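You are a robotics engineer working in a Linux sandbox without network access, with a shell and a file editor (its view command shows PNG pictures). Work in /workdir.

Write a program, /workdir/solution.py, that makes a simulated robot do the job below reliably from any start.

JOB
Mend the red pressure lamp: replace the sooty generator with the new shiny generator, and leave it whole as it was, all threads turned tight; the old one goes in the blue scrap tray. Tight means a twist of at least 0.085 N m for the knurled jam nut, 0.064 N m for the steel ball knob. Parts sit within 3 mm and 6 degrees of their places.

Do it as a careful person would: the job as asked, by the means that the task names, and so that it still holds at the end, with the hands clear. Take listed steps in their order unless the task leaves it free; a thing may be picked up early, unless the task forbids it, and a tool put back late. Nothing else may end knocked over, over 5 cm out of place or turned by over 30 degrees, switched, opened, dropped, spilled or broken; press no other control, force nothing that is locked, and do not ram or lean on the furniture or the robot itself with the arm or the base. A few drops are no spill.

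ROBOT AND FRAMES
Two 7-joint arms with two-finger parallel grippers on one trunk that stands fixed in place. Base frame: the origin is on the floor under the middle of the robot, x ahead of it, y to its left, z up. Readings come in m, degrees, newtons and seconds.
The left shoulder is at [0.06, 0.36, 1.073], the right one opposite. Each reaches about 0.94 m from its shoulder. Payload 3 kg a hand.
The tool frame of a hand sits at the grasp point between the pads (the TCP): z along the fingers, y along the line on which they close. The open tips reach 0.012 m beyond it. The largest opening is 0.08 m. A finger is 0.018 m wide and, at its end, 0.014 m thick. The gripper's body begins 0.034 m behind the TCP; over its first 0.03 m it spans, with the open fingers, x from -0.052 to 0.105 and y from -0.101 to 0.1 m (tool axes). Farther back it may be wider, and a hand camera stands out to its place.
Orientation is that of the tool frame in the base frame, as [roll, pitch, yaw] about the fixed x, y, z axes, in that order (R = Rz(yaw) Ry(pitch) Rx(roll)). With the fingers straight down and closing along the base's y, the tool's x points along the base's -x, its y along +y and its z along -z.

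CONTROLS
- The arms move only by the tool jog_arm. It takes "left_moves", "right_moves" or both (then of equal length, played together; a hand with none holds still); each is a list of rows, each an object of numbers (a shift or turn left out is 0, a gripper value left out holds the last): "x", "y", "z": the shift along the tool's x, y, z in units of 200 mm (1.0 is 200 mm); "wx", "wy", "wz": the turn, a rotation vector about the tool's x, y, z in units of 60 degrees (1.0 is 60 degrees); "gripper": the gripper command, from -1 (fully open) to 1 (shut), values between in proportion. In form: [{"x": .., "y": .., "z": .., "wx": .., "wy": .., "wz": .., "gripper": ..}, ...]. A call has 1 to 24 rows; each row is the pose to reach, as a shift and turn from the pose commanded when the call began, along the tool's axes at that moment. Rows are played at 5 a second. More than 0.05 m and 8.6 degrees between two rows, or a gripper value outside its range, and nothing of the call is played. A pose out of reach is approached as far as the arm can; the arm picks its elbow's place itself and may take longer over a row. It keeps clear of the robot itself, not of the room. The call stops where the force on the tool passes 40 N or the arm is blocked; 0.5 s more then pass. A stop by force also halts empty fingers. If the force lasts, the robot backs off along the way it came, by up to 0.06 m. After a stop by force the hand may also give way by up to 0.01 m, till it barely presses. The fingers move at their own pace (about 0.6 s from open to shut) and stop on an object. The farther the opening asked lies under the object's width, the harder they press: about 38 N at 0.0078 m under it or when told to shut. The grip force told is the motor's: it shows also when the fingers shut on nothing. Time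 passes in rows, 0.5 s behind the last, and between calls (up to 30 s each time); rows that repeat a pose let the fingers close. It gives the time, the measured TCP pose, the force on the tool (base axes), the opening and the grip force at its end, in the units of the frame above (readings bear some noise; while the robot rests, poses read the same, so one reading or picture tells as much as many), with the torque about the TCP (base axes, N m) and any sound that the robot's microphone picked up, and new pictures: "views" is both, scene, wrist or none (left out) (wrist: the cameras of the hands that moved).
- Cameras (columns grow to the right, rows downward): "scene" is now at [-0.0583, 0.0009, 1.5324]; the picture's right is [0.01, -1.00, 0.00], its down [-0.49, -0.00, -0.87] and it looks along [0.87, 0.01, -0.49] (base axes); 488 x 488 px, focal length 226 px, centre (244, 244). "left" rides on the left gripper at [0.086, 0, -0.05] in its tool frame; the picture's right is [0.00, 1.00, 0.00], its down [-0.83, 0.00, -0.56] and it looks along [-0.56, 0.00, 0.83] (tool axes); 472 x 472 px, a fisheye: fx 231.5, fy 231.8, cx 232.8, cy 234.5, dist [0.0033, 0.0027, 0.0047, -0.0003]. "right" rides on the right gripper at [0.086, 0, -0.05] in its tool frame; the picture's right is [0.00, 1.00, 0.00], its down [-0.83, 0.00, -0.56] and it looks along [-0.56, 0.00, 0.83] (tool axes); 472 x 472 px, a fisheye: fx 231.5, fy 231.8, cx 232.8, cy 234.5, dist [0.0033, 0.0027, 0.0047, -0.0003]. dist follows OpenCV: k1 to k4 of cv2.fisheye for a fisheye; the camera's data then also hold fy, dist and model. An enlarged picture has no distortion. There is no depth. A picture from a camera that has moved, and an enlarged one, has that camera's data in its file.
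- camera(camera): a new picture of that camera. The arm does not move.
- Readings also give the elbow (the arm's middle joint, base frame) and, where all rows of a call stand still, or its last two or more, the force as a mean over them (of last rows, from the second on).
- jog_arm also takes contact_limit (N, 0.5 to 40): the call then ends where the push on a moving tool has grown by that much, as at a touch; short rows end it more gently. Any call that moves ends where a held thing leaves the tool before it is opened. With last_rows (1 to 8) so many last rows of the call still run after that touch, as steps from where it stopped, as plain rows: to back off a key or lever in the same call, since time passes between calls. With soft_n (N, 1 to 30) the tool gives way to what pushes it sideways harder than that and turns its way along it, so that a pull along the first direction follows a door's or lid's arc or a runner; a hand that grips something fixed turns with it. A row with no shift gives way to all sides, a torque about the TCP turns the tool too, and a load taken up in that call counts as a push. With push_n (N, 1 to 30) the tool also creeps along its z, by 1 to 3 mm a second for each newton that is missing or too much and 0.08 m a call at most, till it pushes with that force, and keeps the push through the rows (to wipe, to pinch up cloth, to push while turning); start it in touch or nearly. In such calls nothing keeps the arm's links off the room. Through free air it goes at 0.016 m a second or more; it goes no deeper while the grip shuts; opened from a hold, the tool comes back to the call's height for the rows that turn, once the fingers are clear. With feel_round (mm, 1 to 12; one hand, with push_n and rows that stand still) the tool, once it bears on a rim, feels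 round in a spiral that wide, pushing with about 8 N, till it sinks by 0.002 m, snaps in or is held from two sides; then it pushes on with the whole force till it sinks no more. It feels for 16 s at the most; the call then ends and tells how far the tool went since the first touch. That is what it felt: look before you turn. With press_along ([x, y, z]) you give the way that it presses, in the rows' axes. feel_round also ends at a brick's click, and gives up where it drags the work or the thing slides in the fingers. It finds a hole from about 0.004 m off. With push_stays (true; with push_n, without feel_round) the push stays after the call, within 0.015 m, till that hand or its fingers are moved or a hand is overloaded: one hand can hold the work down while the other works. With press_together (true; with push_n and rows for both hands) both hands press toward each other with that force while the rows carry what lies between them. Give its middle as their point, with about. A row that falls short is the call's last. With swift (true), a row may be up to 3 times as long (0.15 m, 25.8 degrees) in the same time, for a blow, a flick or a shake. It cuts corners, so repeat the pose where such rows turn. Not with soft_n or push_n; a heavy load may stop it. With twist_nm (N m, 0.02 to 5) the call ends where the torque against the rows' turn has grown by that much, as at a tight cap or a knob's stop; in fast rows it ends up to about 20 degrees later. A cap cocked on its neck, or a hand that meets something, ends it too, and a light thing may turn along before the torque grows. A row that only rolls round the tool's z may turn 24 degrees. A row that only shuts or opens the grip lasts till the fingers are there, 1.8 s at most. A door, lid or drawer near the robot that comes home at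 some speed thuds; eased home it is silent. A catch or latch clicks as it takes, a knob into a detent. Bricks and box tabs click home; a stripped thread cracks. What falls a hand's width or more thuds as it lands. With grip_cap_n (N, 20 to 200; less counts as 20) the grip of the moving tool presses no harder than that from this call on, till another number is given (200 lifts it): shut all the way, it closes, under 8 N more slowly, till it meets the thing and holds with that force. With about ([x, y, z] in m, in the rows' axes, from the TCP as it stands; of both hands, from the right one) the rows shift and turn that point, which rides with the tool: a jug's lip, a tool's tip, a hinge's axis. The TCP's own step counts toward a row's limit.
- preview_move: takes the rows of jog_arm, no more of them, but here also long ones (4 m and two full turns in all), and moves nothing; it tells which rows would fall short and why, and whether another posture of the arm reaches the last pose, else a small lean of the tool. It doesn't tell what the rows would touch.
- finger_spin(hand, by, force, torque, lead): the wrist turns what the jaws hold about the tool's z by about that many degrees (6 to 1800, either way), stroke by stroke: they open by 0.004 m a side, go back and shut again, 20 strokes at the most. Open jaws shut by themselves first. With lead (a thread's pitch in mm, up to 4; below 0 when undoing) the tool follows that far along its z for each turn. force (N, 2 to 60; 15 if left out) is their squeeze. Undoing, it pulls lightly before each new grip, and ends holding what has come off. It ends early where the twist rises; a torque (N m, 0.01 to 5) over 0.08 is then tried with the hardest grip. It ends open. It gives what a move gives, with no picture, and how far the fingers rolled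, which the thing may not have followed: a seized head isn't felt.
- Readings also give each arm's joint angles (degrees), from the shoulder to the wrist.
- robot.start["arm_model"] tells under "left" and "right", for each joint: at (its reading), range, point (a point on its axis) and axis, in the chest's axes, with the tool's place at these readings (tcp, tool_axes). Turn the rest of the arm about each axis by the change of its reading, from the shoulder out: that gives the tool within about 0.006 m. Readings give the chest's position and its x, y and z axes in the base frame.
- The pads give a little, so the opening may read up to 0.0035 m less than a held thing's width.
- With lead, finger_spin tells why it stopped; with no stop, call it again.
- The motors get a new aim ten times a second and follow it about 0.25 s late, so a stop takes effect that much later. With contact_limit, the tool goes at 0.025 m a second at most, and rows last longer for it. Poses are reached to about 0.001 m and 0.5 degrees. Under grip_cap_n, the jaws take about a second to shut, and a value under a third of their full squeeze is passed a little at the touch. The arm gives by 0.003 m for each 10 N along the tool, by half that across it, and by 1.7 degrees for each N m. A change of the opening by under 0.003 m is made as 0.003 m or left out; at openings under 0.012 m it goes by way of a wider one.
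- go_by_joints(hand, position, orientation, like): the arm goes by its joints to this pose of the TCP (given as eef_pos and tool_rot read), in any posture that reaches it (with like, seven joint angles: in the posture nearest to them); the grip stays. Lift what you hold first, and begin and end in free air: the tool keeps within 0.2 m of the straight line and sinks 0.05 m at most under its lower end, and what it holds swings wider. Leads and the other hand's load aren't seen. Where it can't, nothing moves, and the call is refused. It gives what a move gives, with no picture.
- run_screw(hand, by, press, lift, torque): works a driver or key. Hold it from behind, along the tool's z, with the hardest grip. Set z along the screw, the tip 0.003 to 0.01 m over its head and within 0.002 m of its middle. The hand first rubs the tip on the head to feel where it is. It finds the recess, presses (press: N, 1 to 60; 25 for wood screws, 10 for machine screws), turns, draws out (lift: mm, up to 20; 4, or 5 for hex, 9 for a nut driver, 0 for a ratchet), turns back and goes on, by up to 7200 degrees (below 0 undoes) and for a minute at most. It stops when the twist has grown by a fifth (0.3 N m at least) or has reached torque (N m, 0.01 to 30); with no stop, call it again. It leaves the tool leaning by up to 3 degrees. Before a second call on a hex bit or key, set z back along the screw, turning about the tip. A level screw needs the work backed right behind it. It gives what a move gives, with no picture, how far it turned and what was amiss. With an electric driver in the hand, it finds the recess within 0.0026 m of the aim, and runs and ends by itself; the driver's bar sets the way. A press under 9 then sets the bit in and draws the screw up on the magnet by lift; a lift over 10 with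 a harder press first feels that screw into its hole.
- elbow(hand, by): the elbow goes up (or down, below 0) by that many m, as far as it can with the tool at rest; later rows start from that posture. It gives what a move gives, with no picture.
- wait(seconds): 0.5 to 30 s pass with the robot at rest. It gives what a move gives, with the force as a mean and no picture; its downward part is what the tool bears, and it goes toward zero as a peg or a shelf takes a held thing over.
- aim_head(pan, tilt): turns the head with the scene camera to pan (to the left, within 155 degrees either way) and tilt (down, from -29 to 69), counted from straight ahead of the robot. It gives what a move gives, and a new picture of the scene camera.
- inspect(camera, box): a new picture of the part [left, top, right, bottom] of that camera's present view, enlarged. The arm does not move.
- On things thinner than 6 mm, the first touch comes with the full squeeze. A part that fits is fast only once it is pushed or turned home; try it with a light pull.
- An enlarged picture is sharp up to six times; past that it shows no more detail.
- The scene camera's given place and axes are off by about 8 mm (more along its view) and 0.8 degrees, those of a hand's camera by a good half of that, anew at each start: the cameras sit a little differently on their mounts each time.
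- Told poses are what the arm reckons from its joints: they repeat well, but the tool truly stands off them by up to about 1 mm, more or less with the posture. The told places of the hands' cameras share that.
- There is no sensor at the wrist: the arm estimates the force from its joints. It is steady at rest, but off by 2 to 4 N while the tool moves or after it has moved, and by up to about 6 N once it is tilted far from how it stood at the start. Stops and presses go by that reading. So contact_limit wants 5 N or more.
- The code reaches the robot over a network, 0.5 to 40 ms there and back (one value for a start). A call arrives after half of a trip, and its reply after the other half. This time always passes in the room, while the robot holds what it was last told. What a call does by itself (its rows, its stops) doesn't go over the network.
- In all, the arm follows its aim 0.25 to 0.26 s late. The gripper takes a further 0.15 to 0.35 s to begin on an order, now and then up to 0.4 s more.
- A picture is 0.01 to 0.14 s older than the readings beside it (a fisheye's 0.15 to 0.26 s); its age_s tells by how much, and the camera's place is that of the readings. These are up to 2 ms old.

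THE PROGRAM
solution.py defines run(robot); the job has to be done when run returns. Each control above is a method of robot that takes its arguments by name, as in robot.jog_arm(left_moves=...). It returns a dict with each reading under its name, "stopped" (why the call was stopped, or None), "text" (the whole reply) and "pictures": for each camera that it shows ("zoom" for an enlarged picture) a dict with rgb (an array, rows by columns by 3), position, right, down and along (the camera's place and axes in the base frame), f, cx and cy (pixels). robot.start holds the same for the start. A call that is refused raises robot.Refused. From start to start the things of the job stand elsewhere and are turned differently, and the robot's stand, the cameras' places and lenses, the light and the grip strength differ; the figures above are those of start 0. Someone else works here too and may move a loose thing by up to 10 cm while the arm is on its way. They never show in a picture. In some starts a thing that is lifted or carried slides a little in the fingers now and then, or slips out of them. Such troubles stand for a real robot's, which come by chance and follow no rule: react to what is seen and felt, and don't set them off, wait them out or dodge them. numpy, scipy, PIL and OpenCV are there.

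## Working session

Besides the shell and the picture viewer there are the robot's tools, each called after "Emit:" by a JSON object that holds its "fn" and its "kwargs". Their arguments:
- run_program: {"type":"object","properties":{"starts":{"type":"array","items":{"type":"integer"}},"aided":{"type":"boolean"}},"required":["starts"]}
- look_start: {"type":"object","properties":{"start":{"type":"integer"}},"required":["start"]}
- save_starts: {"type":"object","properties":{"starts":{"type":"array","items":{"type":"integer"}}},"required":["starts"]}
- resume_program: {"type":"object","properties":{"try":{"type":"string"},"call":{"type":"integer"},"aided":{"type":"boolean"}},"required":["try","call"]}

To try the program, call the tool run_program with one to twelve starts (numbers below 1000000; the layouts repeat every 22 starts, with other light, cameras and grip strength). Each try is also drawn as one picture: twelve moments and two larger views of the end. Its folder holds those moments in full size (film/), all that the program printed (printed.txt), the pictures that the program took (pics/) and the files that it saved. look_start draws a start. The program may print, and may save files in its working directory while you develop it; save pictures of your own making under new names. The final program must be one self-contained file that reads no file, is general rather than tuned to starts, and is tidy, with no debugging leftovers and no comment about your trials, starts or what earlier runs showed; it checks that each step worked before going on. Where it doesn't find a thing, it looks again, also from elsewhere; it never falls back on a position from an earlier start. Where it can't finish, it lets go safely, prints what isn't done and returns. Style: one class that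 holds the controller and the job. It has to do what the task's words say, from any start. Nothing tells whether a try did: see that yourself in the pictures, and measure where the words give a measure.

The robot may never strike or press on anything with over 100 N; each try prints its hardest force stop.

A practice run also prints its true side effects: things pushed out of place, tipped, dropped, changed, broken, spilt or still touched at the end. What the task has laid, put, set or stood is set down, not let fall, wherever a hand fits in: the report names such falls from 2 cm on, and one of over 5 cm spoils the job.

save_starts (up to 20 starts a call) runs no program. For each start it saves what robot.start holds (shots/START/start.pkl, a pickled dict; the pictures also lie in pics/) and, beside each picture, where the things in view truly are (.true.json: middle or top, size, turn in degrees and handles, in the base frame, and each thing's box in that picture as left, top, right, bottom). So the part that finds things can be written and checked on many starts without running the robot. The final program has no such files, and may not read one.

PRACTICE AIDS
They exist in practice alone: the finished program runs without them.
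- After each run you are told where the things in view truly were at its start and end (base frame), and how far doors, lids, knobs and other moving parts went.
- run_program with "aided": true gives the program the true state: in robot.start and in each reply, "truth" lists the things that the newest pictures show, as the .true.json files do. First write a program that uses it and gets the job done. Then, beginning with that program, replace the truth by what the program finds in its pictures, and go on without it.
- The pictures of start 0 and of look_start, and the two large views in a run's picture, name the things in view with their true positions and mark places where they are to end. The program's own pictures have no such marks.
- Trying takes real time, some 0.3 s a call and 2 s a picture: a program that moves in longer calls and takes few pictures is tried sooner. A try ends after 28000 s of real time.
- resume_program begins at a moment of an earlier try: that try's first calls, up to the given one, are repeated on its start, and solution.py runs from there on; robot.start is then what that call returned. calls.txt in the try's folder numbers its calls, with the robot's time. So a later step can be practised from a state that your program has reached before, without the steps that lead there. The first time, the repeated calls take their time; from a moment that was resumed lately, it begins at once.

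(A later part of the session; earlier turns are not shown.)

```bash
cd /workdir; sed -n 700,1060p dev/final.py
```

```text
            return (fit for fit in fits if (name == 'globe' or gap(fit.middle[None], tubes) > 0)
                    and has_tint(view, shape, fit, self.mount))

        for ground, spread in areas:
            for guess in islice(plausible(*self.sight(name, ground, spread, 80000)), 3):
                under = level(guess.middle, ground[2]) if ground[2] > self.board[2] else self.ground(guess.middle)
                found += islice(plausible(*self.sight(name, under, .008)), 1)
        best = max(found, key=lambda fit: fit.support, default=None)
        if best and best.support > shape['least'] + .1:
            self.note(name, best)
            return True
        return False

    def spot(self, name):
        """Finds a thing: from here if it can be seen, else from other places."""
        if self.find(name):
            return
        for yaw, tilt, shift in VANTAGES:
            self.travel(level(self.places[name] + shift, max(self.top() + .05, self.board[2] + .3)), yaw, tilt)
            if self.find(name) or name in PARTS and self.search(name):
                return
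        raise RuntimeError(f'the {name} is nowhere to be seen')

    # ------------------------------------------------------------ ways to grip a part

    def hold(self, name, yaw, tilt, along=None):
        """How a hand would hold a part as it rests, at along from its foot and with the tips off the ground.

        A part on its side swings into line as the jaws shut: across them, or end to end between them.
        Which way it goes is sure unless they meet it corner to corner.
        """
        part, tool, foot, turn = PARTS[name], attitude(yaw, tilt), self.places[name], self.turn(name)
        width, along, skew, sure, tips = part.width, along or part.grip, 0, True, .001
        if 60 < lean(turn) < 120:
            skew, corner = wrap(2 * (yaw - bearing(turn[:, 2]))) / 2, bearing((part.width, part.length))
            sure, tips = abs(abs(skew) - corner) > 18, max(part.radius - .0045, tips)
            if abs(skew) > corner:
                width, along, skew = part.length, part.length / 2, skew - np.copysign(90, skew)
        point, aligned = foot + along * turn[:, 2], rotations(skew * UP) @ turn
        tcp = point + part.beside * toward(yaw - 90)
        tcp[2] = max(tcp[2], foot[2] - foot_height(name, turn) + tips + np.abs(tool[2]) @ (.01, 0, .012))
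        spare, (cos, sin, _) = part.opening - part.width, toward(abs(skew))
        return SimpleNamespace(name=name, width=width, opening=width + spare, gape=(width + .018 * sin) / cos + spare,
                               yaw=yaw, tilt=tilt, tcp=tcp, sure=sure, end=None, turn=tool.T @ aligned,
                               foot=tool.T @ (point - along * aligned[:, 2] - tcp))

    def ease(self, hold, foot, yaw, tilt, opening):
        """The room that the left hand has round a part so held, its foot at that point; -1 if out of reach."""
        tool = attitude(yaw, tilt)
        tcp, floor = foot - tool @ hold.foot, foot[2] - foot_height(hold.name, tool @ hold.turn)
        if opening > .0801 or not YAWS[0] <= yaw <= YAWS[1] or not in_reach('left', tcp, tool):
            return -1
        return self.room('left', tcp, tool, opening, floor, hold.name)

    def holds(self, name, near=0):
        """The ways to hold a stray part that there is room for, the easiest first."""
        part, turn, holds = PARTS[name], self.turn(name), []
        upright = lean(turn) < 25
        alongs = [part.grip] if upright else {min(part.grip, part.length - .002), part.length / 2}
        for swing, tilt, along in product(range(0, 360, 15), (0, 15, 25, 45, -20, -35, -45, -50), alongs):
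            yaw = ((near if upright else bearing(turn[:, 2])) + swing - YAWS[0]) % 360 + YAWS[0]
            hold = self.hold(name, yaw, tilt, along)
            room = hold.sure and self.ease(hold, hold.tcp + attitude(yaw, tilt) @ hold.foot, yaw, tilt, hold.gape)
            if room > MARGIN:
                holds.append((1e-5 * (abs(tilt) + abs(yaw - near)) + .1 * hold.gape - room, hold))
        distinct = {}
        for _, hold in sorted(holds, key=lambda way: way[0]):
            distinct.setdefault((hold.tilt, *np.round(hold.foot, 3), *np.round(hold.turn[:, 2], 1)), hold)
        return list(distinct.values())

    def ends(self, hold, ground, wanted, slack):
        """The hold with each end (foot, yaw, tilt) that sets its part on a point, leaning within slack of wanted."""
        outward = bearing(ground - SHOULDERS['left'])
        misses = {tilt: abs(lean(attitude(0, tilt) @ hold.turn) - wanted) for tilt in range(-80, 81, 5)}
        for tilt in sorted(misses, key=lambda tilt: misses[tilt] + .01 * abs(tilt - hold.tilt))[:1 + slack // 4]:
            for swing in (50, 65, 35, 80, 20, 0) + (-30, -60, -90, -120, 110, 140, 180) * (abs(tilt) < 40):
                yaw = (outward + swing - 180 * (tilt < 0) - YAWS[0]) % 360 + YAWS[0]
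                turn = attitude(yaw, tilt) @ hold.turn
                foot = level(ground - turn[:, 2] * PARTS[hold.name].length / 2 * (wanted > 0),
                             ground[2] + foot_height(hold.name, turn))
                if misses[tilt] < slack + 1 and self.ease(hold, foot, yaw, tilt, hold.opening) > MARGIN:
                    yield SimpleNamespace(**dict(vars(hold), end=(foot, yaw, tilt), axis=turn[:, 2]))

    def plan(self, name, yaw, tilt):
        """A hold for a part, or None. Unless it has the part upright at the given tilt, it comes with an end.

        The end stands the part at its parking place, or else lays it on its side where that is easier to do.
        """
        if not self.is_astray(name):
            return self.hold(name, yaw, tilt)
        holds = self.holds(name, yaw)
        if lean(self.turn(name)) < 25:
            return next((hold for hold in holds if hold.tilt == tilt), None) or self.way_to_stand(holds)
        armward = toward(bearing(SHOULDERS['left'] - self.board))
        ways = (self.way_to_lay(holds, ground, [armward]) for ground in self.clearings(name))
        return self.way_to_stand(holds) or max(filter(None, ways), key=self.promise, default=None)

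    def promise(self, way):
        """How good it is to lay a part down that way: best if it can be stood up from there."""
        name, before = way.name, (self.places[way.name], self.turn(way.name))
        turn = rotations(bearing(way.axis) * UP) @ rotations([0, 90, 0])
        self.places[name], self.fallen[name] = way.end[0], turn
        holds = self.holds(name)
        promise = bool(self.way_to_stand(holds)), len(holds)
        self.places[name], self.fallen[name] = before
        return promise

    def way_to_stand(self, holds):
        """The hold and end that stand a part most nearly upright at its parking place, or None."""
        ends = (self.ends(hold, self.parking(hold.name), 0, PARTS[hold.name].rights) for hold in holds)
        ways = filter(None, (next(ways, None) for ways in ends))
        return max(ways, key=lambda way: round(way.axis[2], 2), default=None)

    def way_to_lay(self, holds, ground, directions):
        """The hold and end that lay a part on a point with its axis nearest to one of some directions, or None."""
        ways = [way for hold in holds for way in self.ends(hold, ground, 90, 16 * (lean(self.turn(hold.name)) > 120))]
        return max(ways, key=lambda way: round((directions @ way.axis).max(), 1), default=None)

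    def clearings(self, name):
        """Points well apart with room for a part to lie."""
        tubes, points = self.tubes(name), [self.parking(name)] * (name in DECK_PLACES)
        grid = [self.on_board(x, y, 0) for x in np.arange(-.075, .08, .025) for y in np.arange(-.24, .25, .02)]
        for point in sorted(grid, key=lambda point: point[0]):
            if gap(point[None], tubes) > PARTS[name].length / 4 + .015 and all(apart(point, p) > .045 for p in points):
                points.append(point)
        return points[:8]

    # ------------------------------------------------------------ taking a part

    def take(self, name, yaw, tilt=0):
        """Gets a part upright into the left hand, in stages if it has toppled."""
        for _ in range(4):
            self.pick(name, lambda: self.plan(name, yaw, tilt))
            if not self.held['left'].end:
                self.fallen.pop(name, None)
                return
            self.shift_held()
        raise RuntimeError(f'the {name} does not stay upright')

    def pick(self, name, plan):
        """Grips a part with the hold that plan gives: follows it if it has been moved, loosens it if it is fitted."""
        if self.held['left']:
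            return
        if name in self.fallen:
            self.spot(name)
        for _ in range(5):
            hold, foot, axis = plan(), self.places[name], self.turn(name)[:, 2]
            if not hold:
                raise RuntimeError(f'the hand has no room round the {name}')
            self.travel(hold.tcp + PARTS[name].hover * UP, hold.yaw, hold.tilt, hold.gape)
            self.spot(name)
            if np.linalg.norm(self.places[name] - foot) < .008 and self.turn(name)[:, 2] @ axis > .99:
                self.reach(hold, hold.tcp + self.places[name] - foot)
                loosen = {'knob': self.unscrew_knob, 'burner': self.pull_burner, 'nut': self.unscrew_nut}.get(name)
                return loosen(hold) if loosen and self.is_near(name, self.seat(name)) else self.grasp(hold)
        raise RuntimeError(f'the {name} does not stay in one place')

    def reach(self, hold, point):
        """Lowers the open fingers round a part."""
        self.travel(point + PARTS[hold.name].hover * .7 * UP, hold.yaw, hold.tilt)
        if not self.move(point, contact_limit=7) and not self.move(point, contact_limit=6):
            if self.tcp()[2] > point[2] + .006:
                raise RuntimeError(f'something is in the way of the {hold.name}')
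            point = self.tcp() + .001 * UP
        self.move(point)

    def grasp(self, hold, hand='left'):
        self.grip(0, hand, PARTS[hold.name].force)
        if abs(self.now[hand + '_opening'] - hold.width) > .003:
            raise RuntimeError(f'the {hold.name} is not between the fingers')
        if lean(self.turn(hold.name)) < 25:
            hold.foot = self.tool(hand).T @ (self.places[hold.name] - self.tcp(hand))
            hold.turn = self.tool(hand).T @ self.turn(hold.name)
        self.held[hand] = hold

    def shift_held(self):
        """Turns the held part over, high above everything, and sets it down at the end of its hold."""
        name, (foot, yaw, tilt), height = self.held['left'].name, self.held['left'].end, self.top() + .07
        self.lift(height)
        self.carry(level(foot, height), yaw, tilt)
        self.set_down(lambda _: foot, .03)
        self.fallen[name] = self.tool() @ self.held['left'].turn
        self.open_fingers()
        self.rise(PARTS[name].hover, step=.015)
        self.spot(name)

    def check_hold(self, hand):
        """Raises if the hand has lost its part, after noting where that most likely is."""
        held = self.held[hand]
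        if held and self.now[hand + '_opening'] < held.width / 2:
            foot, self.held[hand] = self.held_foot(hand), None
            known = [self.mouth(held.name), self.parking(held.name)]
            self.places[held.name] = next((place for place in known if apart(place, foot) < .015), self.ground(foot))
            self.fallen[held.name] = rotations(self.burner_yaw * UP)
            raise RuntimeError(f'the {held.name} slipped out of the fingers')

    # ------------------------------------------------------------ carrying and setting down

    def held_foot(self, hand='left'):
        return self.tcp(hand) + self.tool(hand) @ self.held[hand].foot

    def measure_hold(self):
        """Looks at how the part sits in the fingers, for it may have slid or tipped, and aims to hold it upright."""
        held, yaw = self.held['left'], self.aims['left'][0]
        part, shape, twist = PARTS[held.name], MODELS[held.name], 5 * (held.name == 'burner')
        view = self.look(self.held_foot() + shape['middle'] * UP, shape['size'])
        shape = dict(shape, turn=self.tool() @ held.turn, yaw=yaw, middle=part.grip)
        same, slid, tipped = (locate(view, shape, self.held_foot() - drop * UP, [.002, .002, span, 0, tip, twist],
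                                     self.mount)[0] for drop, span, tip in SLIDES)
        fit = slid if slid.support > same.support + .06 else same
        if tipped.support > max(same.support, slid.support) + part.doubt and not held.end:
            fit = tipped
        if fit.support > shape['least']:
            held.foot, held.turn = self.tool().T @ (fit.foot - self.tcp()), self.tool().T @ fit.turn
            if fit is tipped:
                self.aims['left'] = yaw, bearing((-held.turn[2, 2], -held.turn[0, 2]))

    def carry(self, foot, yaw=None, tilt=None, **options):
        """Moves the held part's foot straight to a point."""
        yaw, tilt = (last if new is None else new for last, new in zip(self.aims['left'], (yaw, tilt)))
        tool = attitude(yaw, tilt)
        for _ in range(3):
            tcp = foot - tool @ self.held['left'].foot
            tool = leaned('left', tcp, attitude(yaw, tilt))
        return self.move(tcp, yaw, tilt, **options)

    def lift(self, height):
        """Draws the held part straight up, gently at first, till its foot is at that height."""
        foot = self.held_foot()
        if not self.carry(level(foot, min(foot[2] + .03, height)), step=.005, contact_limit=12):
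            raise RuntimeError(f"the {self.held['left'].name} is caught")
        self.carry(level(foot, height), step=.015)
        self.measure_hold()
        if self.held_foot()[2] < height - .003:
            self.carry(level(foot, height))

    def set_down(self, place, entry, landmark=None):
        """Lowers the held part till it rests at place(name). At entry above that, it is lined up by sight."""
        name = self.held['left'].name
        for nudge in NUDGES:
            self.carry(place(name) + entry * UP, contact_limit=8)
            self.measure_hold()
            if landmark:
                self.find(landmark)
            foot = place(name) + nudge
            self.carry(foot + entry * UP, contact_limit=10)
            self.carry(foot + min(.008, entry / 2) * UP, step=.004, contact_limit=6)
            rests = not self.carry(foot - .007 * UP, step=.002, contact_limit=5)
            if rests and self.held_foot()[2] > foot[2] + .0035:
                self.measure_hold()
            if rests and self.held_foot()[2] < foot[2] + .0035:
                self.places[name] = place(name)
                return
            self.carry(level(self.held_foot(), max(foot[2] + entry, self.held_foot()[2] + .005)), step=.01)
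        raise RuntimeError(f'the {name} does not go into its place')

    def put(self, place, yaw, entry, landmark=None):
        """Carries the held part over everything and sets it down."""
        height = self.top() + .02
        self.lift(height)
        self.carry(level(place(self.held['left'].name), height), yaw)
        self.set_down(place, entry, landmark)

    def open_fingers(self, hand='left'):
        held, self.held[hand] = self.held[hand], None
        self.grip(held.opening, hand)
        return held.name

    def confirm(self, name, place):
        """Backs off from a part that has been let go, and checks that it stands at its place."""
        self.places[name] = place
        self.rise(PARTS[name].hover, step=.015)
        self.spot(name)
        if not self.is_near(name, place, .004):
            raise RuntimeError(f'the {name} does not stand where it was put')

    def release(self):
        name = self.open_fingers()
        self.confirm(name, self.places[name])

    def park(self, yaw, entry=.025, landmark=None):
        self.put(self.parking, yaw, entry, landmark)
        self.release()

    # ------------------------------------------------------------ threads and the snap

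    def spin(self, by, **options):
        """Turns what is between the fingers with the wrist. Returns why it stopped, or ''."""
        yaw, joint = self.aims['left'][0], self.now['left_joint angles'][6]
        reply = self.call('finger_spin', hand='left', by=by, lead=float(np.sign(by) * THREAD_PITCH * 1000), **options)
        self.aims['left'] = self.heading('left', yaw + self.now['left_joint angles'][6] - joint), 0
        return reply['stopped'] or ''

    def is_on_thread(self, name):
        return self.places[name][2] < self.mouth(name)[2] - .002

    def comes_free(self, hold):
        """Grips a part that has been unscrewed and tries it with a light pull. Lets go if it is still caught."""
        point = self.tcp()
        self.grasp(hold)
        if self.rise(.008, step=.002, contact_limit=6):
            return True
        self.move(point)
        self.open_fingers()
        return False

    def unscrew_knob(self, hold):
        loose = not self.is_on_thread('knob')
        for _ in range(6):
            if loose or 'come off' in self.spin(-1080):
                self.places['knob'] = level(self.places['knob'], self.tcp()[2] - PARTS['knob'].grip)
                if self.comes_free(hold):
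                    return
            loose = False
        raise RuntimeError('the knob does not come off')

    def nut_yaws(self):
        """The ends of a stroke on the nut, on the side where the wrist never comes straight."""
        first = bearing(self.places['stub'] - SHOULDERS['left']) + 17 - 180
        return first, first + STROKE

    def track_lamp(self):
        """Notes how the lamp has turned about the nut. Returns by how much."""
        before, stub = self.lamp_yaw(), self.places['stub']
        self.find('gallery', .015)
        self.places['stub'] = stub
        return abs(wrap(self.lamp_yaw() - before))

    def unscrew_nut(self, hold):
        """The generator stands in the way of the palm, so the tilted hand turns the nut from the side."""
        nut, (first, last) = PARTS['nut'], self.nut_yaws()
        point, lead = self.tcp() - .001 * UP, THREAD_PITCH * 1.25 * STROKE / 360
        self.places['stub'] = level(self.places['nut'], self.board[2])
        for strokes in (22 * self.is_on_thread('nut'), 3, 3, 3):
            for _ in range(strokes):
                self.move(point, first, turn=8.3)
                self.grip(0, force=20)
                point[2] = min(point[2] + lead, self.mouth('nut')[2] + nut.grip)
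                self.move(point, last, turn=7.3)
                self.grip(nut.opening)
            self.track_lamp()
            self.places['nut'] = self.mouth('nut')
            self.move(self.mouth('nut') + nut.grip * UP)
            if self.comes_free(hold):
                return
        raise RuntimeError('the nut does not come off')

    def twist(self, angle, within):
        """Turns the nut clockwise while pressing the lamp down. Returns whether it resisted within some angle."""
        path = [(.0035, 0), (.007, 0), (.007, 0)] + [(.007, turn) for turn in np.linspace(0, angle, 9)[1:]]
        down, (yaw, tilt) = self.tool().T @ -UP, self.aims['left']
        rows = [jog_row(depth * down, turn * down) for depth, turn in path + [(.007, angle), (0, angle)]]
        resisted = not self.jog(rows, twist_nm=.25)
        self.aims['left'] = self.heading('left', yaw), tilt
        return resisted and yaw - self.aims['left'][0] < within

    def twists_tight(self):
        """Twists the nut on. It is tight if it resists and then twice more at once, or if it takes the lamp along."""
        return self.twist(STROKE / 3, STROKE) and self.twist(12, 8) and self.twist(12, 8) or self.track_lamp() > 12

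    def screw_nut(self):
```

```bash
cd /workdir; sed -n 1060,1400p dev/final.py
```

```text
    def screw_nut(self):
        """Runs the nut most of the way down with quick strokes, and the rest with twists that feel for its end."""
        nut, (first, last) = PARTS['nut'], self.nut_yaws()
        point, lead = self.mouth('nut') + (nut.grip - .001) * UP, THREAD_PITCH * 1.25 * STROKE / 360
        self.places['nut'] = self.seat('nut')
        for _ in range(16):
            self.move(point, last, turn=8.3)
            self.grip(0, force=20)
            point -= lead * UP
            self.move(point - .0007 * UP, first, turn=7.3)
            self.grip(nut.opening)
        self.track_lamp()
        for _ in range(14):
            self.move(level(point, self.seat('nut')[2] + nut.grip), last, turn=8.3)
            self.grip(0)
            tight = any(self.twists_tight() for _ in range(3))
            self.grip(nut.opening)
            if tight:
                return
        raise RuntimeError('the nut does not tighten')

    def pull_burner(self, hold):
        """Pulls the burner out of its snap while the right hand holds the lamp down."""
        self.grasp(hold)
        point = self.on_lamp(-.014, -.037, .130)
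        try:
            self.move(point - .08 * toward(40) + .025 * UP, 40, 60, 'right', opening=0)
            self.move(point + .009 * UP, hand='right', contact_limit=7)
            if self.move(point - .008 * UP, hand='right', step=.002, contact_limit=5):
                raise RuntimeError("the right hand does not feel the lamp's deck")
            self.rise(-.003, 'right')
            self.rise(.012, step=.002)
        finally:
            self.rest_right()

    def push_burner(self):
        for force in (26, 28, 30):
            if 'snap' in self.call('jog_arm', left_moves=[{'x': 0}] * 14, push_n=force)['text']:
                return True
        return False

    # ------------------------------------------------------------ the steps of the job

    def survey(self):
        """Finds the lamp, measures the camera's mount on its hood, and finds how the board lies."""
        self.move(RIGHT_REST, 40, 30, 'right')
        for y in (.15, 0, .3):
            self.move(np.array([.55, y, LOOKOUT]), 0, 15)
            overview = self.look(np.array([.7, y, .9]), .8)
            closer = [self.look(eye + way, .4) for eye, way in red_patches(overview, self.mount)]
            guess = find_hood(closer, self.mount)
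            if guess is not None:
                self.move(level(guess, LOOKOUT))
                hood = find_hood([self.look(guess, .25)], self.mount)
                if hood is not None and np.linalg.norm(hood - guess) < .025:
                    break
        else:
            raise RuntimeError('the red lamp is nowhere to be seen')
        self.board = self.calibrate(hood) - PARTS['hood'].seat * UP
        board = locate(overview, MODELS['board'], self.board, [.015, .015, 0, 0, 0, 45], self.mount)[0]
        if board.support < MODELS['board']['least']:
            raise RuntimeError('the repair board is not under the lamp')
        self.board_yaw = self.burner_yaw = bearing(board.turn[:, 0])
        self.places = dict(gallery=self.board, stud=self.board, stub=self.on_board(-STUB_RADIUS, 0, 0),
                           block=self.on_board(*BLOCK))
        self.places.update({name: self.seat(name) for name in PARTS})
        self.places['new generator'] = self.parking('new generator')
        self.tray = find_tray(overview, self.board[2] + TRAY_RIM)

    def calibrate(self, hood):
        """Finds the mount with which pictures from all round agree on the hood's place, and returns that place."""
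        shape, views, feet = MODELS['hood'], [], []
        for yaw, tilt, place in CALIBRATION_POSES:
            self.move(hood + place, yaw, tilt)
            view = self.look(hood + shape['middle'] * UP, shape['size'])
            fit = locate(view, shape, hood, [.02] * 3, self.mount)[0]
            if fit.support > shape['least']:
                views.append(view)
                feet.append(fit.foot)
                hood = np.mean(feet, axis=0)
        if len(views) < 5:
            raise RuntimeError('the hood is not seen from enough sides')
        equations = np.vstack([np.hstack([np.eye(3), -view['tool']]) for view in views])
        hood, shift = np.linalg.lstsq(equations, np.concatenate(feet), rcond=None)[0].reshape(2, 3)
        state = np.r_[hood, 0, 0, 0, self.mount[:3] + shift, self.mount[3:]]
        state = refine(views, shape, state, state, np.repeat([.01, 0, .01, 1], 3), (6, 4, 3, 2, 1.5, 1.5))
        self.mount = state[6:]
        return state[:3]

    def remove_knob(self):
        self.take('knob', 0)
        self.park(self.board_yaw - 75)

    def remove_hood(self):
        self.take('hood', self.board_yaw - 45)
        self.park(self.board_yaw - 70)

    def measure_lamp_yaw(self):
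        """The burner shows how the lamp is turned, and so where the parts under it are."""
        self.travel(self.seat('burner') + .18 * UP, self.board_yaw)
        self.spot('burner')
        self.places['stub'] = self.places['gallery'] - STUB_RADIUS * toward(self.burner_yaw)
        self.places.update({name: self.seat(name) for name in ('cup', 'nut', 'old generator')})

    def remove_globe(self):
        self.take('globe', self.lamp_yaw() - 140, -45)
        self.park(self.board_yaw - 150, .04, 'block')

    def lead_burner(self, place, yaw):
        """Takes the burner between the socket and the block, low and round the generator."""
        height = self.board[2] + .141
        self.lift(height)
        turned = self.aims['left'][0] + wrap(yaw - bearing((self.tool() @ self.held['left'].turn)[:, 0]))
        self.carry(self.on_lamp(.03, .03, .141), turned, step=.02)
        self.carry(level(place('burner'), height), step=.02)
        self.burner_yaw = yaw

    def remove_burner(self):
        self.take('burner', self.burner_yaw)
        self.lead_burner(self.parking, self.board_yaw)
        self.set_down(self.parking, .05, 'block')
        self.release()

    def remove_cup(self):
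        if not self.held['left']:
            self.travel(self.seat('cup') + .09 * UP, self.lamp_yaw())
            self.spot('gallery')
            if apart(self.places['cup'], self.seat('cup')) < .01:
                self.places['cup'] = self.seat('cup')
        self.take('cup', self.lamp_yaw())
        self.park(self.lamp_yaw() + 25)

    def remove_nut(self):
        self.take('nut', self.nut_yaws()[0], -45)
        self.park(self.lamp_yaw() - 120)

    def draw_generator(self, name):
        """The right hand draws the generator out of the lamp from the side."""
        self.rest_left()
        if self.fallen.pop(name, None) is None:
            self.places[name] = self.seat(name)
        point = self.places[name] + PARTS[name].grip * UP
        self.move(point - .07 * toward(50) + .028 * UP, 50, 60, 'right', opening=.03)
        self.move(point - .03 * toward(50) + .003 * UP, 50, 70, 'right')
        self.move(point, hand='right')
        self.grasp(self.hold(name, 50, 70), 'right')
        self.rise(.04, 'right', step=.005)
        self.move(point - .13 * toward(60) + .05 * UP, hand='right')

    def scrap_fallen(self, name):
        """The left hand takes the generator from where it fell to the tray, unless it lies there."""
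        def is_scrapped():
            return apart(self.places[name] + self.turn(name)[:, 2] * PARTS[name].length / 2, floor) < .035

        if not self.held['left']:
            self.rest_left()
            self.tray = self.look_for_tray()
            self.rest_right()
        floor, along = level(self.tray.middle, self.board[2] + TRAY_FLOOR), toward(self.tray.yaw)
        if self.held['left'] or not is_scrapped():
            self.pick(name, lambda: self.way_to_lay(self.holds(name), floor, [along, -along]))
            self.shift_held()
        if not is_scrapped():
            raise RuntimeError(f'the {name} is not seen in the tray')

    def scrap_generator(self):
        name = 'old generator'
        if name in self.fallen and not self.held['left']:
            self.spot(name)
        if lean(self.turn(name)) > 25:
            self.scrap_fallen(name)
        else:
            if not self.held['right']:
                self.draw_generator(name)
            self.lay_in_tray(name)
        del self.places[name]
        self.rest_right()

    def look_for_tray(self):
        for place in ((-.06, -.19, .24), (0, -.25, .3), (-.03, -.12, .3)):
            self.move(level(self.tcp('right'), max(self.tcp('right')[2], self.board[2] + .2)), hand='right')
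            self.move(self.on_board(*place), 40, 0, 'right')
            tray = self.see_tray(level(self.tcp('right'), self.board[2]), .45)
            if tray:
                return tray
        raise RuntimeError('the blue tray is nowhere to be seen')

    def see_tray(self, point, size=.25):
        return find_tray(self.look(point, size, 'right'), self.board[2] + TRAY_RIM)

    def tray_pose(self, tray):
        """TCP and yaw at which the right hand has most room to lay the generator along the tray's middle."""
        yaws = [30 + wrap(2 * (tray.yaw - 30)) / 2 + turn for turn in (0, 15, -15, 30, -30, -180, -165, -195)]
        poses = [(tray.middle + along * toward(yaw), yaw, 2e-5 * abs(yaw - yaws[0]) + .1 * abs(along - .016))
                 for yaw in yaws if yaw > -150 for along in (.016, .008, .024)]
        return max(poses, key=lambda pose: self.room('right', pose[0], attitude(pose[1], -12), .02, 0) - pose[2])[:2]

    def lay_in_tray(self, name):
        """Lays the generator from the right hand in the tray, and checks that it is seen there."""
        tray = self.look_for_tray()
        for _ in range(4):
            point, yaw = self.tray_pose(tray)
            self.move(point + .15 * UP, yaw, -12, 'right')
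            self.move(point + .06 * UP, hand='right')
            expected, tray = tray, self.see_tray(tray.middle) or self.look_for_tray()
            if apart(tray.middle, expected.middle) < .015 and apart(self.tcp('right'), point) < .01:
                break
            self.rise(.09, 'right')
        else:
            raise RuntimeError('the tray does not stay in one place')
        point += tray.middle - expected.middle
        self.move(point + .02 * UP, hand='right', contact_limit=8)
        if not any(not self.move(point - .012 * UP, hand='right', step=.002, contact_limit=5)
                   and self.tcp('right')[2] < point[2] + .01 for _ in range(2)):
            raise RuntimeError("the generator does not reach the tray's floor")
        self.rise(.0015, 'right')
        self.held['right'] = None
        self.grip(.018, 'right')
        self.rise(.13, 'right', step=.02)
        self.tray = self.see_tray(tray.middle)
        if not self.tray or self.tray.covered < .02:
            self.places[name], self.fallen[name] = self.ground(point), np.eye(3)
            raise RuntimeError(f'the {name} is not seen in the tray')

    def fit_generator(self):
        self.take('new generator', 60)
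        self.put(self.seat, 60 + self.lamp_yaw() - self.board_yaw, .033, 'stub')
        self.release()

    def fit_nut(self):
        self.take('nut', self.lamp_yaw() - 120, -45)
        self.put(self.mouth, self.nut_yaws()[1], .087, 'gallery')
        self.open_fingers()
        cup_parked = not self.is_astray('cup')
        self.screw_nut()
        self.confirm('nut', self.seat('nut'))
        self.places['stub'] = level(self.places['nut'], self.board[2])
        self.track_lamp()
        if cup_parked:
            self.places['cup'] = self.parking('cup')
        self.rest_left()

    def fit_cup(self):
        self.take('cup', self.lamp_yaw() + 25)
        self.put(self.seat, self.lamp_yaw(), .063, 'gallery')
        self.release()

    def fit_burner(self):
        self.take('burner', self.burner_yaw)
        self.lead_burner(self.mouth, self.lamp_yaw())
        self.set_down(self.mouth, .026, 'gallery')
        snapped = self.push_burner()
        self.open_fingers()
        self.jog([jog_row(-.04 * UP, np.zeros(3))])
        self.move(self.seat('burner') + .15 * UP)
        self.confirm('burner', self.seat('burner'))
        if not snapped:
            raise RuntimeError('the burner does not snap home')
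        self.places['stud'] = level(self.places['burner'], self.board[2])

    def fit_globe(self):
        self.take('globe', self.board_yaw - 150, -45)
        self.put(self.seat, self.lamp_yaw() - 140, .04, 'gallery')
        self.release()

    def fit_hood(self):
        self.take('hood', self.board_yaw - 70)
        self.put(self.seat, self.lamp_yaw() - 45, .03)
        self.release()
        self.rest_left()

    def fit_knob(self):
        self.take('knob', self.board_yaw - 75)
        self.put(self.mouth, 0, .014, 'stud')
        self.held['left'] = None
        if not any('twist' in self.spin(1080, torque=.1) for _ in range(5)):
            raise RuntimeError('the knob does not tighten')
        self.confirm('knob', self.seat('knob'))
        self.rest_left()

    # ------------------------------------------------------------ the job

    def recover(self):
        """Opens fingers that are shut on anything but their part, and takes an empty right hand aside."""
        for hand, held in self.held.items():
            if not held and self.now[hand + '_gripper_force'] > 5:
                self.grip(min(self.now[hand + '_opening'] + .011, .08), hand)
        if self.board is not None and not self.held['right']:
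            self.rest_right()

    def let_go(self):
        """Sets down whatever is held, at its parking place or else on what lies beneath, and clears the hands."""
        with suppress(RuntimeError, self.robot.Refused):
            if self.held['left']:
                self.park(self.aims['left'][0])
        for hand in SHOULDERS:
            with suppress(RuntimeError, self.robot.Refused):
                if self.held[hand]:
                    self.move(level(self.tcp(hand), self.board[2]), hand=hand, contact_limit=6)
                    self.open_fingers(hand)
        with suppress(RuntimeError, self.robot.Refused):
            self.recover()
            if self.places:
                self.rest_left()

    def attempt(self, what, step):
        for again in range(4):
            try:
                if again:
                    self.recover()
                step()
                return True
            except (RuntimeError, self.robot.Refused) as trouble:
                print(f'Trying to {what}: {trouble}')
        return False

    def run(self):
        steps = [('find the lamp', self.survey), ('take off the knob', self.remove_knob),
                 ('take off the hood', self.remove_hood), ('see how the lamp is turned', self.measure_lamp_yaw),
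                 ('take off the globe', self.remove_globe), ('pull the burner', self.remove_burner),
                 ('take off the cup', self.remove_cup), ('unscrew the jam nut', self.remove_nut),
                 ('scrap the sooty generator', self.scrap_generator), ('fit the new generator', self.fit_generator),
                 ('tighten the jam nut', self.fit_nut), ('fit the cup', self.fit_cup),
                 ('fit the burner', self.fit_burner), ('fit the globe', self.fit_globe),
                 ('fit the hood', self.fit_hood), ('tighten the knob', self.fit_knob)]
        while steps and self.attempt(*steps[0]):
            del steps[0]
        if steps:
            self.let_go()
        print('Not done: ' + ', '.join(what for what, _ in steps) if steps else 'The lamp is mended.')


def run(robot):
    Mender(robot).run()
```

```bash
cd /workdir; cat dev/rs.py; cat dev/ov.py; cat tools/build.py; cat dev/wrap.py; ls runs/045_start33; tail -40 runs/045_start33/log.txt | cut -c1-220
```

```text
import sys,pickle,json,glob,time
sys.path.insert(0,'/workdir/dev')
import numpy as np, cv2, final as F
from final import *
def load(d):
    L=pickle.load(open(d+'/log.pkl','rb'))
    fs=sorted(glob.glob(d+'/pics/*_zoom.png'),key=lambda f:int(f.split('/')[-1].split('_')[0]))
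    return L,fs
def view(L,fs,pic):
    r=next(f for f in L['fits'] if f['pic']==pic)
    j=json.load(open(fs[pic-1][:-3]+'json')); j['rgb']=cv2.imread(fs[pic-1])[...,::-1].copy()
    return make_view(j,r['tcp'],r['op'],r['mount'])
def job(L,what):
    class R: start=dict(left_tool_rot=[180,0,180],right_tool_rot=[180,0,180])
    j=Mender(R); vars(j).update([s for s in L['states'] if what in s['what']][0]['state']); return j
if __name__=='__main__':
    L,fs=load('runs/041_start18'); j=job(L,'tighten the jam')
    j.fallen['nut']=np.eye(3)
    for pic in (50,55,60,69):
        v=view(L,fs,pic); j.look=lambda *a:v
        t=time.process_time(); _,fits=j.sight('nut',j.on_board(0,-.06,0),.13,80000); tubes=j.tubes('nut')
        print(pic,'cpu %.1f'%(time.process_time()-t),[(np.round((f.middle-j.board)*1000).astype(int).tolist(),round(lean(f.turn)),round(bearing(f.turn[:,2])),round(float(f.support),2)) for f in fits if gap(f.middle[None],tubes)>0 and has_tint(v,MODELS['nut'],f,j.mount)][:4])
    for pic in (51,56,61,71):
        v=view(L,fs,pic); j.look=lambda *a:v
        t=time.process_time(); _,fits=j.sight('nut',j.on_board(-.025,-.115,0),.008)
        print(pic,'cpu %.1f'%(time.process_time()-t),[(np.round((f.middle-j.board)*1000).astype(int).tolist(),round(lean(f.turn)),round(bearing(f.turn[:,2])),round(float(f.support),2)) for f in fits][:5])
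from rs import *
def overlay(v,shape,fit,mount,size=500):
    px,n,w,sh=drawn(v,dict(shape,turn=fit.turn),np.r_[fit.foot,0,0,0,mount][None])
    px,n,w=px[0],n[0],w[0]; ok=w>.5
    seen=sample(v['edges'],px[None])[0]; m=seen[:,0]*(n[:,0]**2-n[:,1]**2)+seen[:,1]*2*n[:,0]*n[:,1]
    c=px[ok].mean(0); h=np.abs(px[ok]-c).max()*1.4; k=size/(2*h)
    im=cv2.warpAffine(v['rgb'],np.array([[k,0,k*(h-c[0])],[0,k,k*(h-c[1])]]),(size,size),flags=cv2.INTER_CUBIC)
    for p,mm in zip(px[ok],m[ok]): cv2.circle(im,tuple(np.round((p-c+h)*k).astype(int).tolist()),2,(0,255,0) if mm>.5 else (255,0,255) if mm<0 else (0,128,255),-1)
    cv2.putText(im,'%.2f'%fit.support,(5,20),0,.7,(255,255,255),2)
    return im
def save(ims,cols=4):
    while len(ims)%cols: ims.append(ims[0]*0)
    cv2.imwrite('/tmp/m.png',np.vstack([np.hstack(ims[i:i+cols]) for i in range(0,len(ims),cols)])[...,::-1])
if __name__=='__main__':
    L,fs=load('runs/041_start18'); j=job(L,'tighten the jam'); j.fallen['nut']=np.eye(3); ims=[]
    for pic in (51,56,61,71):
        v=view(L,fs,pic); j.look=lambda *a:v
        _,fits=j.sight('nut',j.on_board(-.025,-.115,0),.008)
        f=next(f for f in fits if abs(bearing(f.turn[:,2])-56)<5)
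        ims.append(overlay(v,MODELS['nut'],f,j.mount,400))
    save(ims)
# build.py [run_folder:step-substring[:tag[:index]] ...]  -> solution.py with logging (and resume states)
import sys,pickle,base64,os
saved=[]; E=os.environ
for a in sys.argv[1:]:
    d,w,tag,i=(a.split(':')+['start','0'][len(a.split(':'))-2:])[:4]
    st=[s for s in pickle.load(open(d+'/log.pkl','rb'))['states'] if w in s['what'] and s.get('tag','start')==tag][int(i)]
    if 'AT' in E:
        st['n']=int(E['AT']); st['t']=float(next(l for l in open(d+'/calls.txt') if l.split()[0]==E['AT']).split()[1]); st['tag']='trouble'
    print(d,st['what'],'call',st['n'],'t',st['t']); saved.append(st)
open('/workdir/solution.py','w').write(open('/workdir/dev/final.py').read()+open('/workdir/dev/wrap.py').read()+(open(E["EXTRA"]).read() if "EXTRA" in E else "")+"_STOP = %r\n_PATCH = %r\n"%(E.get("STOP"),E.get("PATCH",""))+"import base64 as _b\n_SAVED = _pickle.loads(_b.b64decode(%r))\n"%base64.b64encode(pickle.dumps(saved)))


# ---- development logging
import pickle as _pickle, copy as _copy, traceback as _tb, time as _time
_RESUME = {}
_NAMES = {'knob': 'steel ball knob', 'hood': 'red enamel hood', 'globe': 'dusty glass globe', 'burner': 'tarnished burner', 'cup': 'preheater cup',
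          'nut': 'knurled jam nut', 'old generator': 'sooty generator', 'new generator': 'shiny generator', 'gallery': 'red lamp fount', 'board': 'red lamp fount',
          'stud': 'tarnished burner', 'stub': 'red lamp fount'}
_D = SimpleNamespace(n=0, pic=0, T={}, fresh=set(), lines=[], states=[], job=None, fits=[], best=[])


def _say(*a):
    _D.lines.append(' '.join(str(x) for x in a))


def _mm(v):
    return np.round(np.asarray(v) * 1000, 1).tolist()


def _rel(p):
    return _mm(p - _D.job.board) if _D.job.board is not None else _mm(p)


def _foot(name):
    t = _D.T.get(_NAMES.get(name))
    if not t or _NAMES[name] not in _D.fresh or 'foot_top_z' not in t:
        return None
    p = np.array([*t['centre'][:2], t['foot_top_z'][0]])
    if name in ('burner', 'stud'):
        p += .0127 * toward(t['yaw'] + 90)
    if name == 'stub':
        p -= .027 * toward(t['yaw'] + 90)
    if name in ('stud', 'stub', 'gallery', 'board'):
        p[2] = .832
    return p


_call0 = Mender.call


def _call(self, control, **k):
    try:
        r = _call0(self, control, **k)
    except Exception as e:
        _say('REFUSED', control, e)
        raise
    _D.n += 1
    if control == 'inspect':
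        _D.pic += 1
    if r.get('truth') and control == 'inspect':
        _D.fresh = {t['name'] for t in r['truth']}
        _D.T.update({t['name']: t for t in r['truth']})
    h = 'right' if 'right_moves' in k else 'left'
    if control not in ('inspect', 'wait'):
        n = self.now
        _say(_D.n, n['time_s'], control[:4], h[0], len(k.get(h + '_moves', [])), {a: b for a, b in k.items() if 'moves' not in a and a not in ('position', 'orientation', 'like', 'hand')} or '',
             _rel(self.tcp(h)), round(self.heading(h)), 'F', np.round(n[h + '_ft_force']).astype(int).tolist(), 'op', round(n[h + '_opening'] * 1000, 1), round(n[h + '_gripper_force']),
             'q', np.round(n[h + '_joint angles']).astype(int).tolist(), 'STOP ' + r['stopped'][:150] if r['stopped'] else '')
    for l in r['text'].split('\n'):
        if 'heard' in l or 'reach' in l or 'left the' in l or 'short' in l:
            _say('   !!', _D.n, l[:200])
    return r


Mender.call = _call
_locate0 = locate


def locate(view, shape, foot, spread, mount, *a):
    fits = _locate0(view, shape, foot, spread, mount, *a)
    if not fits:
        return fits
    name = next(k for k, v in MODELS.items() if v['rings'] is shape['rings'] and v['tint'] == shape['tint'])
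    t, f = _foot(name), fits[0]
    _D.best.append((round(float(f.support), 2), round(float(f.foot[2]), 2)))
    if _D.job.board is not None or len(a) == 0:
        held = bool(_D.job.held['left'] and _D.job.held['left'].name == name)
        _say('   see', _D.n, 'pic', _D.pic, name, 'held' * held, _rel(f.foot), 'sup %.2f' % f.support, 'lean %.0f az %.0f' % (lean(f.turn), bearing(f.turn[:, 2])) if lean(f.turn) > 9 else '', 'moved', _mm(f.foot - foot), 'yaw %.1f' % bearing(f.turn[:, 0]) if name in ('burner', 'board') else '',
             *(('err', _mm(f.foot - t), 'true yaw', round(_D.T[_NAMES[name]]['yaw'] + 90, 1), 'tilt', _D.T[_NAMES[name]].get('tilt')) if t is not None else ()))
        _D.fits.append(dict(n=_D.n, pic=_D.pic, name=name, held=held, guess=foot, spread=spread, foot=f.foot, sup=f.support, true=t, mount=mount, tcp=view['tcp'], op=_D.job.now['left_opening'], turn=shape['turn']))
    return fits


_tray0 = find_tray


def find_tray(view, z):
    t = _tray0(view, z)
    _say('   tray', _D.n, 'pic', _D.pic, t and (_rel(t.middle), round(t.yaw), round(t.covered, 3), round(t.misfit, 3)), _D.T.get('scrap'))
    return t


_hood0 = find_hood


def find_hood(views, mount):
    c = _time.process_time(); _D.best = []
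    h = _hood0(views, mount)
    _say('   hood', _D.n, len(views), h is not None and _mm(h - _foot('hood')) if _foot('hood') is not None else h, sorted(_D.best)[::-1][:12], 'cpu %.1f' % (_time.process_time() - c))
    return h


_attempt0 = Mender.attempt


def _save(self, what, tag):
    state = {k: _copy.deepcopy(v) for k, v in vars(self).items() if k not in ('robot', 'now', 'lenses')}
    state['lenses'] = {h: dict({k: self.lenses[h][k] for k in ('f', 'cx', 'cy')}, rgb=[0] * len(self.lenses[h]['rgb'])) for h in SHOULDERS}
    _D.what = what
    _D.states.append(dict(what=what, tag=tag, n=_D.n, t=self.now['time_s'], state=state))


_lift0 = Mender.lift


def _lift(self, height):
    _save(self, _D.what, 'lift')
    _lift0(self, height)


Mender.lift = _lift


def _attempt(self, what, step):
    if _RESUME:
        if what != _RESUME['what'] and not _RESUME.get('on'):
            return True
        _RESUME['on'] = True
    if _STOP and _STOP in what:
        raise SystemError('stop')
    _save(self, what, 'start')
    _say('=====', what, 'call', _D.n, 'cpu %.0f' % _time.process_time())

    def logged():
        try:
            step()
        except Exception as e:
            _say('TROUBLE', repr(e))
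            print('   (call %d)' % _D.n)
            _save(self, what, 'trouble')
            raise
    return _attempt0(self, what, logged)


Mender.attempt = _attempt


def run(robot):
    job = _D.job = Mender(robot)
    for saved in _SAVED:
        if abs(saved['t'] - robot.start['time_s']) < .3 and robot.start['time_s'] > 0:
            _RESUME.update(saved)
            vars(job).update(saved['state'])
            _D.n = saved['n']
            exec(_PATCH)
            if saved.get('tag') == 'trouble':
                job.recover()
            break
    try:
        job.run()
    except SystemError:
        pass
    except Exception:
        print(_tb.format_exc()[-900:])
    finally:
        print('calls', _D.n, 't', job.now['time_s'])
        open('log.txt', 'w').write('\n'.join(_D.lines) + '\n')
        _pickle.dump(dict(states=_D.states, fits=_D.fits), open('log.pkl', 'wb'))


calls.txt
film
film.png
log.pkl
log.txt
pics
printed.txt
solution.py
   see 260 pic 150 globe  [-30.6, 60.9, 0.0] sup 0.28  moved [1.3, -2.9, 0.0]  err [-16.7, 60.2, -115.0] true yaw 10.0 tilt 5
   see 261 pic 151 globe  [63.0, 66.1, 0.0] sup 0.20  moved [0.0, 6.0, 0.0]  err [76.9, 65.4, -115.0] true yaw 10.0 tilt 5
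   see 262 pic 152 globe  [-59.6, 269.2, 0.0] sup 0.24  moved [-59.5, 49.2, 0.0]  err [-45.8, 268.5, -115.0] true yaw 10.0 tilt 5
   see 263 pic 153 globe  [-62.9, 267.5, 0.0] sup 0.21  moved [-3.2, -1.7, 0.0]  err [-49.0, 266.8, -115.0] true yaw 10.0 tilt 5
   see 264 pic 154 globe  [-40.8, 157.4, 0.0] sup 0.15  moved [0.2, -0.3, 0.0]  err [-26.9, 156.7, -115.0] true yaw 10.0 tilt 5
   see 265 pic 155 globe  [-64.0, 265.2, 0.0] sup 0.22  moved [2.7, -0.1, 0.0]  err [-50.1, 264.5, -115.0] true yaw 10.0 tilt 5
266 392.3 jog_ l 5  [-1.3, -19.8, 321.5] -75 F [-1, 0, 0] op 11.0 0 q [4, 40, 26, 51, -16, 92, -51] 
267 393.0 jog_ l 1  [1.2, -20.0, 321.0] -75 F [-1, 0, 1] op 11.0 0 q [4, 40, 26, 52, -16, 91, -51] 
   see 269 pic 156 globe  [-8.0, -2.0, 113.0] sup 0.37  moved [-8.0, -2.0, 0.0]  err [5.8, -2.8, -2.0] true yaw 10.0 tilt 5
   see 270 pic 157 globe  [64.6, -233.7, 0.0] sup 0.31  moved [64.5, -13.7, 0.0]  err [78.5, -234.4, -115.0] true yaw 10.0 tilt 5
   see 271 pic 158 globe  [63.0, -234.7, 0.0] sup 0.16  moved [-1.6, -1.0, 0.0]  err [76.9, -235.4, -115.0] true yaw 10.0 tilt 5
   see 272 pic 159 globe  [-43.3, -142.5, 0.0] sup 0.21  moved [0.9, -3.1, 0.0]  err [-29.4, -143.3, -115.0] true yaw 10.0 tilt 5
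   see 273 pic 160 globe  [-61.2, -233.5, 0.0] sup 0.18  moved [7.2, -2.8, 0.0]  err [-47.3, -234.3, -115.0] true yaw 10.0 tilt 5
   see 274 pic 161 globe  [-39.8, -65.4, 0.0] sup 0.32  moved [-39.8, -65.4, 0.0]  err [-25.9, -66.2, -115.0] true yaw 10.0 tilt 5
   see 275 pic 162 globe  [-38.2, -67.5, 0.0] sup 0.25  moved [1.6, -2.1, 0.0]  err [-24.3, -68.2, -115.0] true yaw 10.0 tilt 5
   see 276 pic 163 globe  [36.4, -56.2, 0.0] sup 0.21  moved [2.8, 7.7, 0.0]  err [50.3, -57.0, -115.0] true yaw 10.0 tilt 5
   see 277 pic 164 globe  [-41.8, -55.0, 0.0] sup 0.23  moved [-1.0, 3.1, 0.0]  err [-27.9, -55.8, -115.0] true yaw 10.0 tilt 5
   see 278 pic 165 globe  [-40.2, 201.1, 0.0] sup 0.31  moved [-40.1, -18.9, 0.0]  err [-26.3, 200.4, -115.0] true yaw 10.0 tilt 5
   see 279 pic 166 globe  [-39.3, 200.9, 0.0] sup 0.29  moved [0.9, -0.2, 0.0]  err [-25.4, 200.1, -115.0] true yaw 10.0 tilt 5
   see 280 pic 167 globe  [-32.5, 205.3, 0.0] sup 0.24  moved [-6.9, -6.5, 0.0]  err [-18.7, 204.6, -115.0] true yaw 10.0 tilt 5
   see 281 pic 168 globe  [-41.2, 201.0, 0.0] sup 0.29  moved [-6.1, -3.0, 0.0]  err [-27.3, 200.2, -115.0] true yaw 10.0 tilt 5
282 398.9 jog_ l 10  [-0.7, -0.5, 321.1] 0 F [-1, -1, -1] op 11.0 0 q [8, 36, 15, 56, -8, 89, 20] 
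283 399.7 jog_ l 1  [0.2, 0.7, 320.7] 0 F [-1, -1, 0] op 11.0 0 q [7, 36, 15, 55, -9, 89, 19] 
   see 285 pic 169 globe  [-8.2, -1.5, 113.0] sup 0.40  moved [-8.2, -1.5, 0.0]  err [5.7, -2.2, -2.0] true yaw 10.0 tilt 5
   see 286 pic 170 globe  [-58.2, -232.9, 0.0] sup 0.26  moved [-58.3, -12.9, 0.0]  err [-44.3, -233.7, -115.0] true yaw 10.0 tilt 5
   see 287 pic 171 globe  [-64.7, -224.4, 0.0] sup 0.20  moved [-6.6, 8.6, 0.0]  err [-50.9, -225.1, -115.0] true yaw 10.0 tilt 5
   see 288 pic 172 globe  [-61.5, -134.0, 0.0] sup 0.18  moved [1.1, 1.9, 0.0]  err [-47.6, -134.7, -115.0] true yaw 10.0 tilt 5
   see 289 pic 173 globe  [-56.7, -165.0, 0.0] sup 0.20  moved [1.7, -2.7, 0.0]  err [-42.8, -165.8, -115.0] true yaw 10.0 tilt 5
   see 290 pic 174 globe  [70.1, 31.2, 0.0] sup 0.45  moved [70.1, 31.2, 0.0]  err [84.0, 30.5, -115.0] true yaw 10.0 tilt 5
   see 291 pic 175 globe  [70.0, 32.6, 0.0] sup 0.28  moved [-0.1, 1.4, 0.0]  err [83.9, 31.9, -115.0] true yaw 10.0 tilt 5
   see 292 pic 176 globe  [70.4, -29.1, 0.0] sup 0.28  moved [-1.6, 0.7, 0.0]  err [84.3, -29.9, -115.0] true yaw 10.0 tilt 5
   see 293 pic 177 globe  [69.9, -29.7, 0.0] sup 0.26  moved [6.7, 7.9, 0.0]  err [83.8, -30.4, -115.0] true yaw 10.0 tilt 5
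   see 294 pic 178 globe  [-57.4, 163.1, 0.0] sup 0.44  moved [-57.3, -56.9, 0.0]  err [-43.5, 162.3, -115.0] true yaw 10.0 tilt 5
   see 295 pic 179 globe  [-55.2, 160.4, 0.0] sup 0.28  moved [2.2, -2.6, 0.0]  err [-41.4, 159.7, -115.0] true yaw 10.0 tilt 5
   see 296 pic 180 globe  [-46.3, 199.4, 0.0] sup 0.21  moved [-1.2, 1.4, 0.0]  err [-32.4, 198.7, -115.0] true yaw 10.0 tilt 5
   see 297 pic 181 globe  [-52.0, 198.5, 0.0] sup 0.21  moved [5.9, -1.1, 0.0]  err [-38.1, 197.7, -115.0] true yaw 10.0 tilt 5
TROUBLE RuntimeError('the globe is nowhere to be seen')
298 403.6 jog_ l 1  [0.5, -0.4, 359.9] 0 F [0, 0, 0] op 11.0 0 q [10, 41, 14, 40, -9, 99, 19] 
299 405.7 jog_ l 8  [-140.0, 131.2, 360.7] -60 F [1, 0, 0] op 11.0 0 q [-10, -1, 17, 101, 0, 80, -53] 
300 406.4 jog_ l 1  [-139.5, 128.6, 360.9] -60 F [0, 0, 0] op 11.0 0 q [-10, -1, 17, 101, 0, 79, -53] 
```

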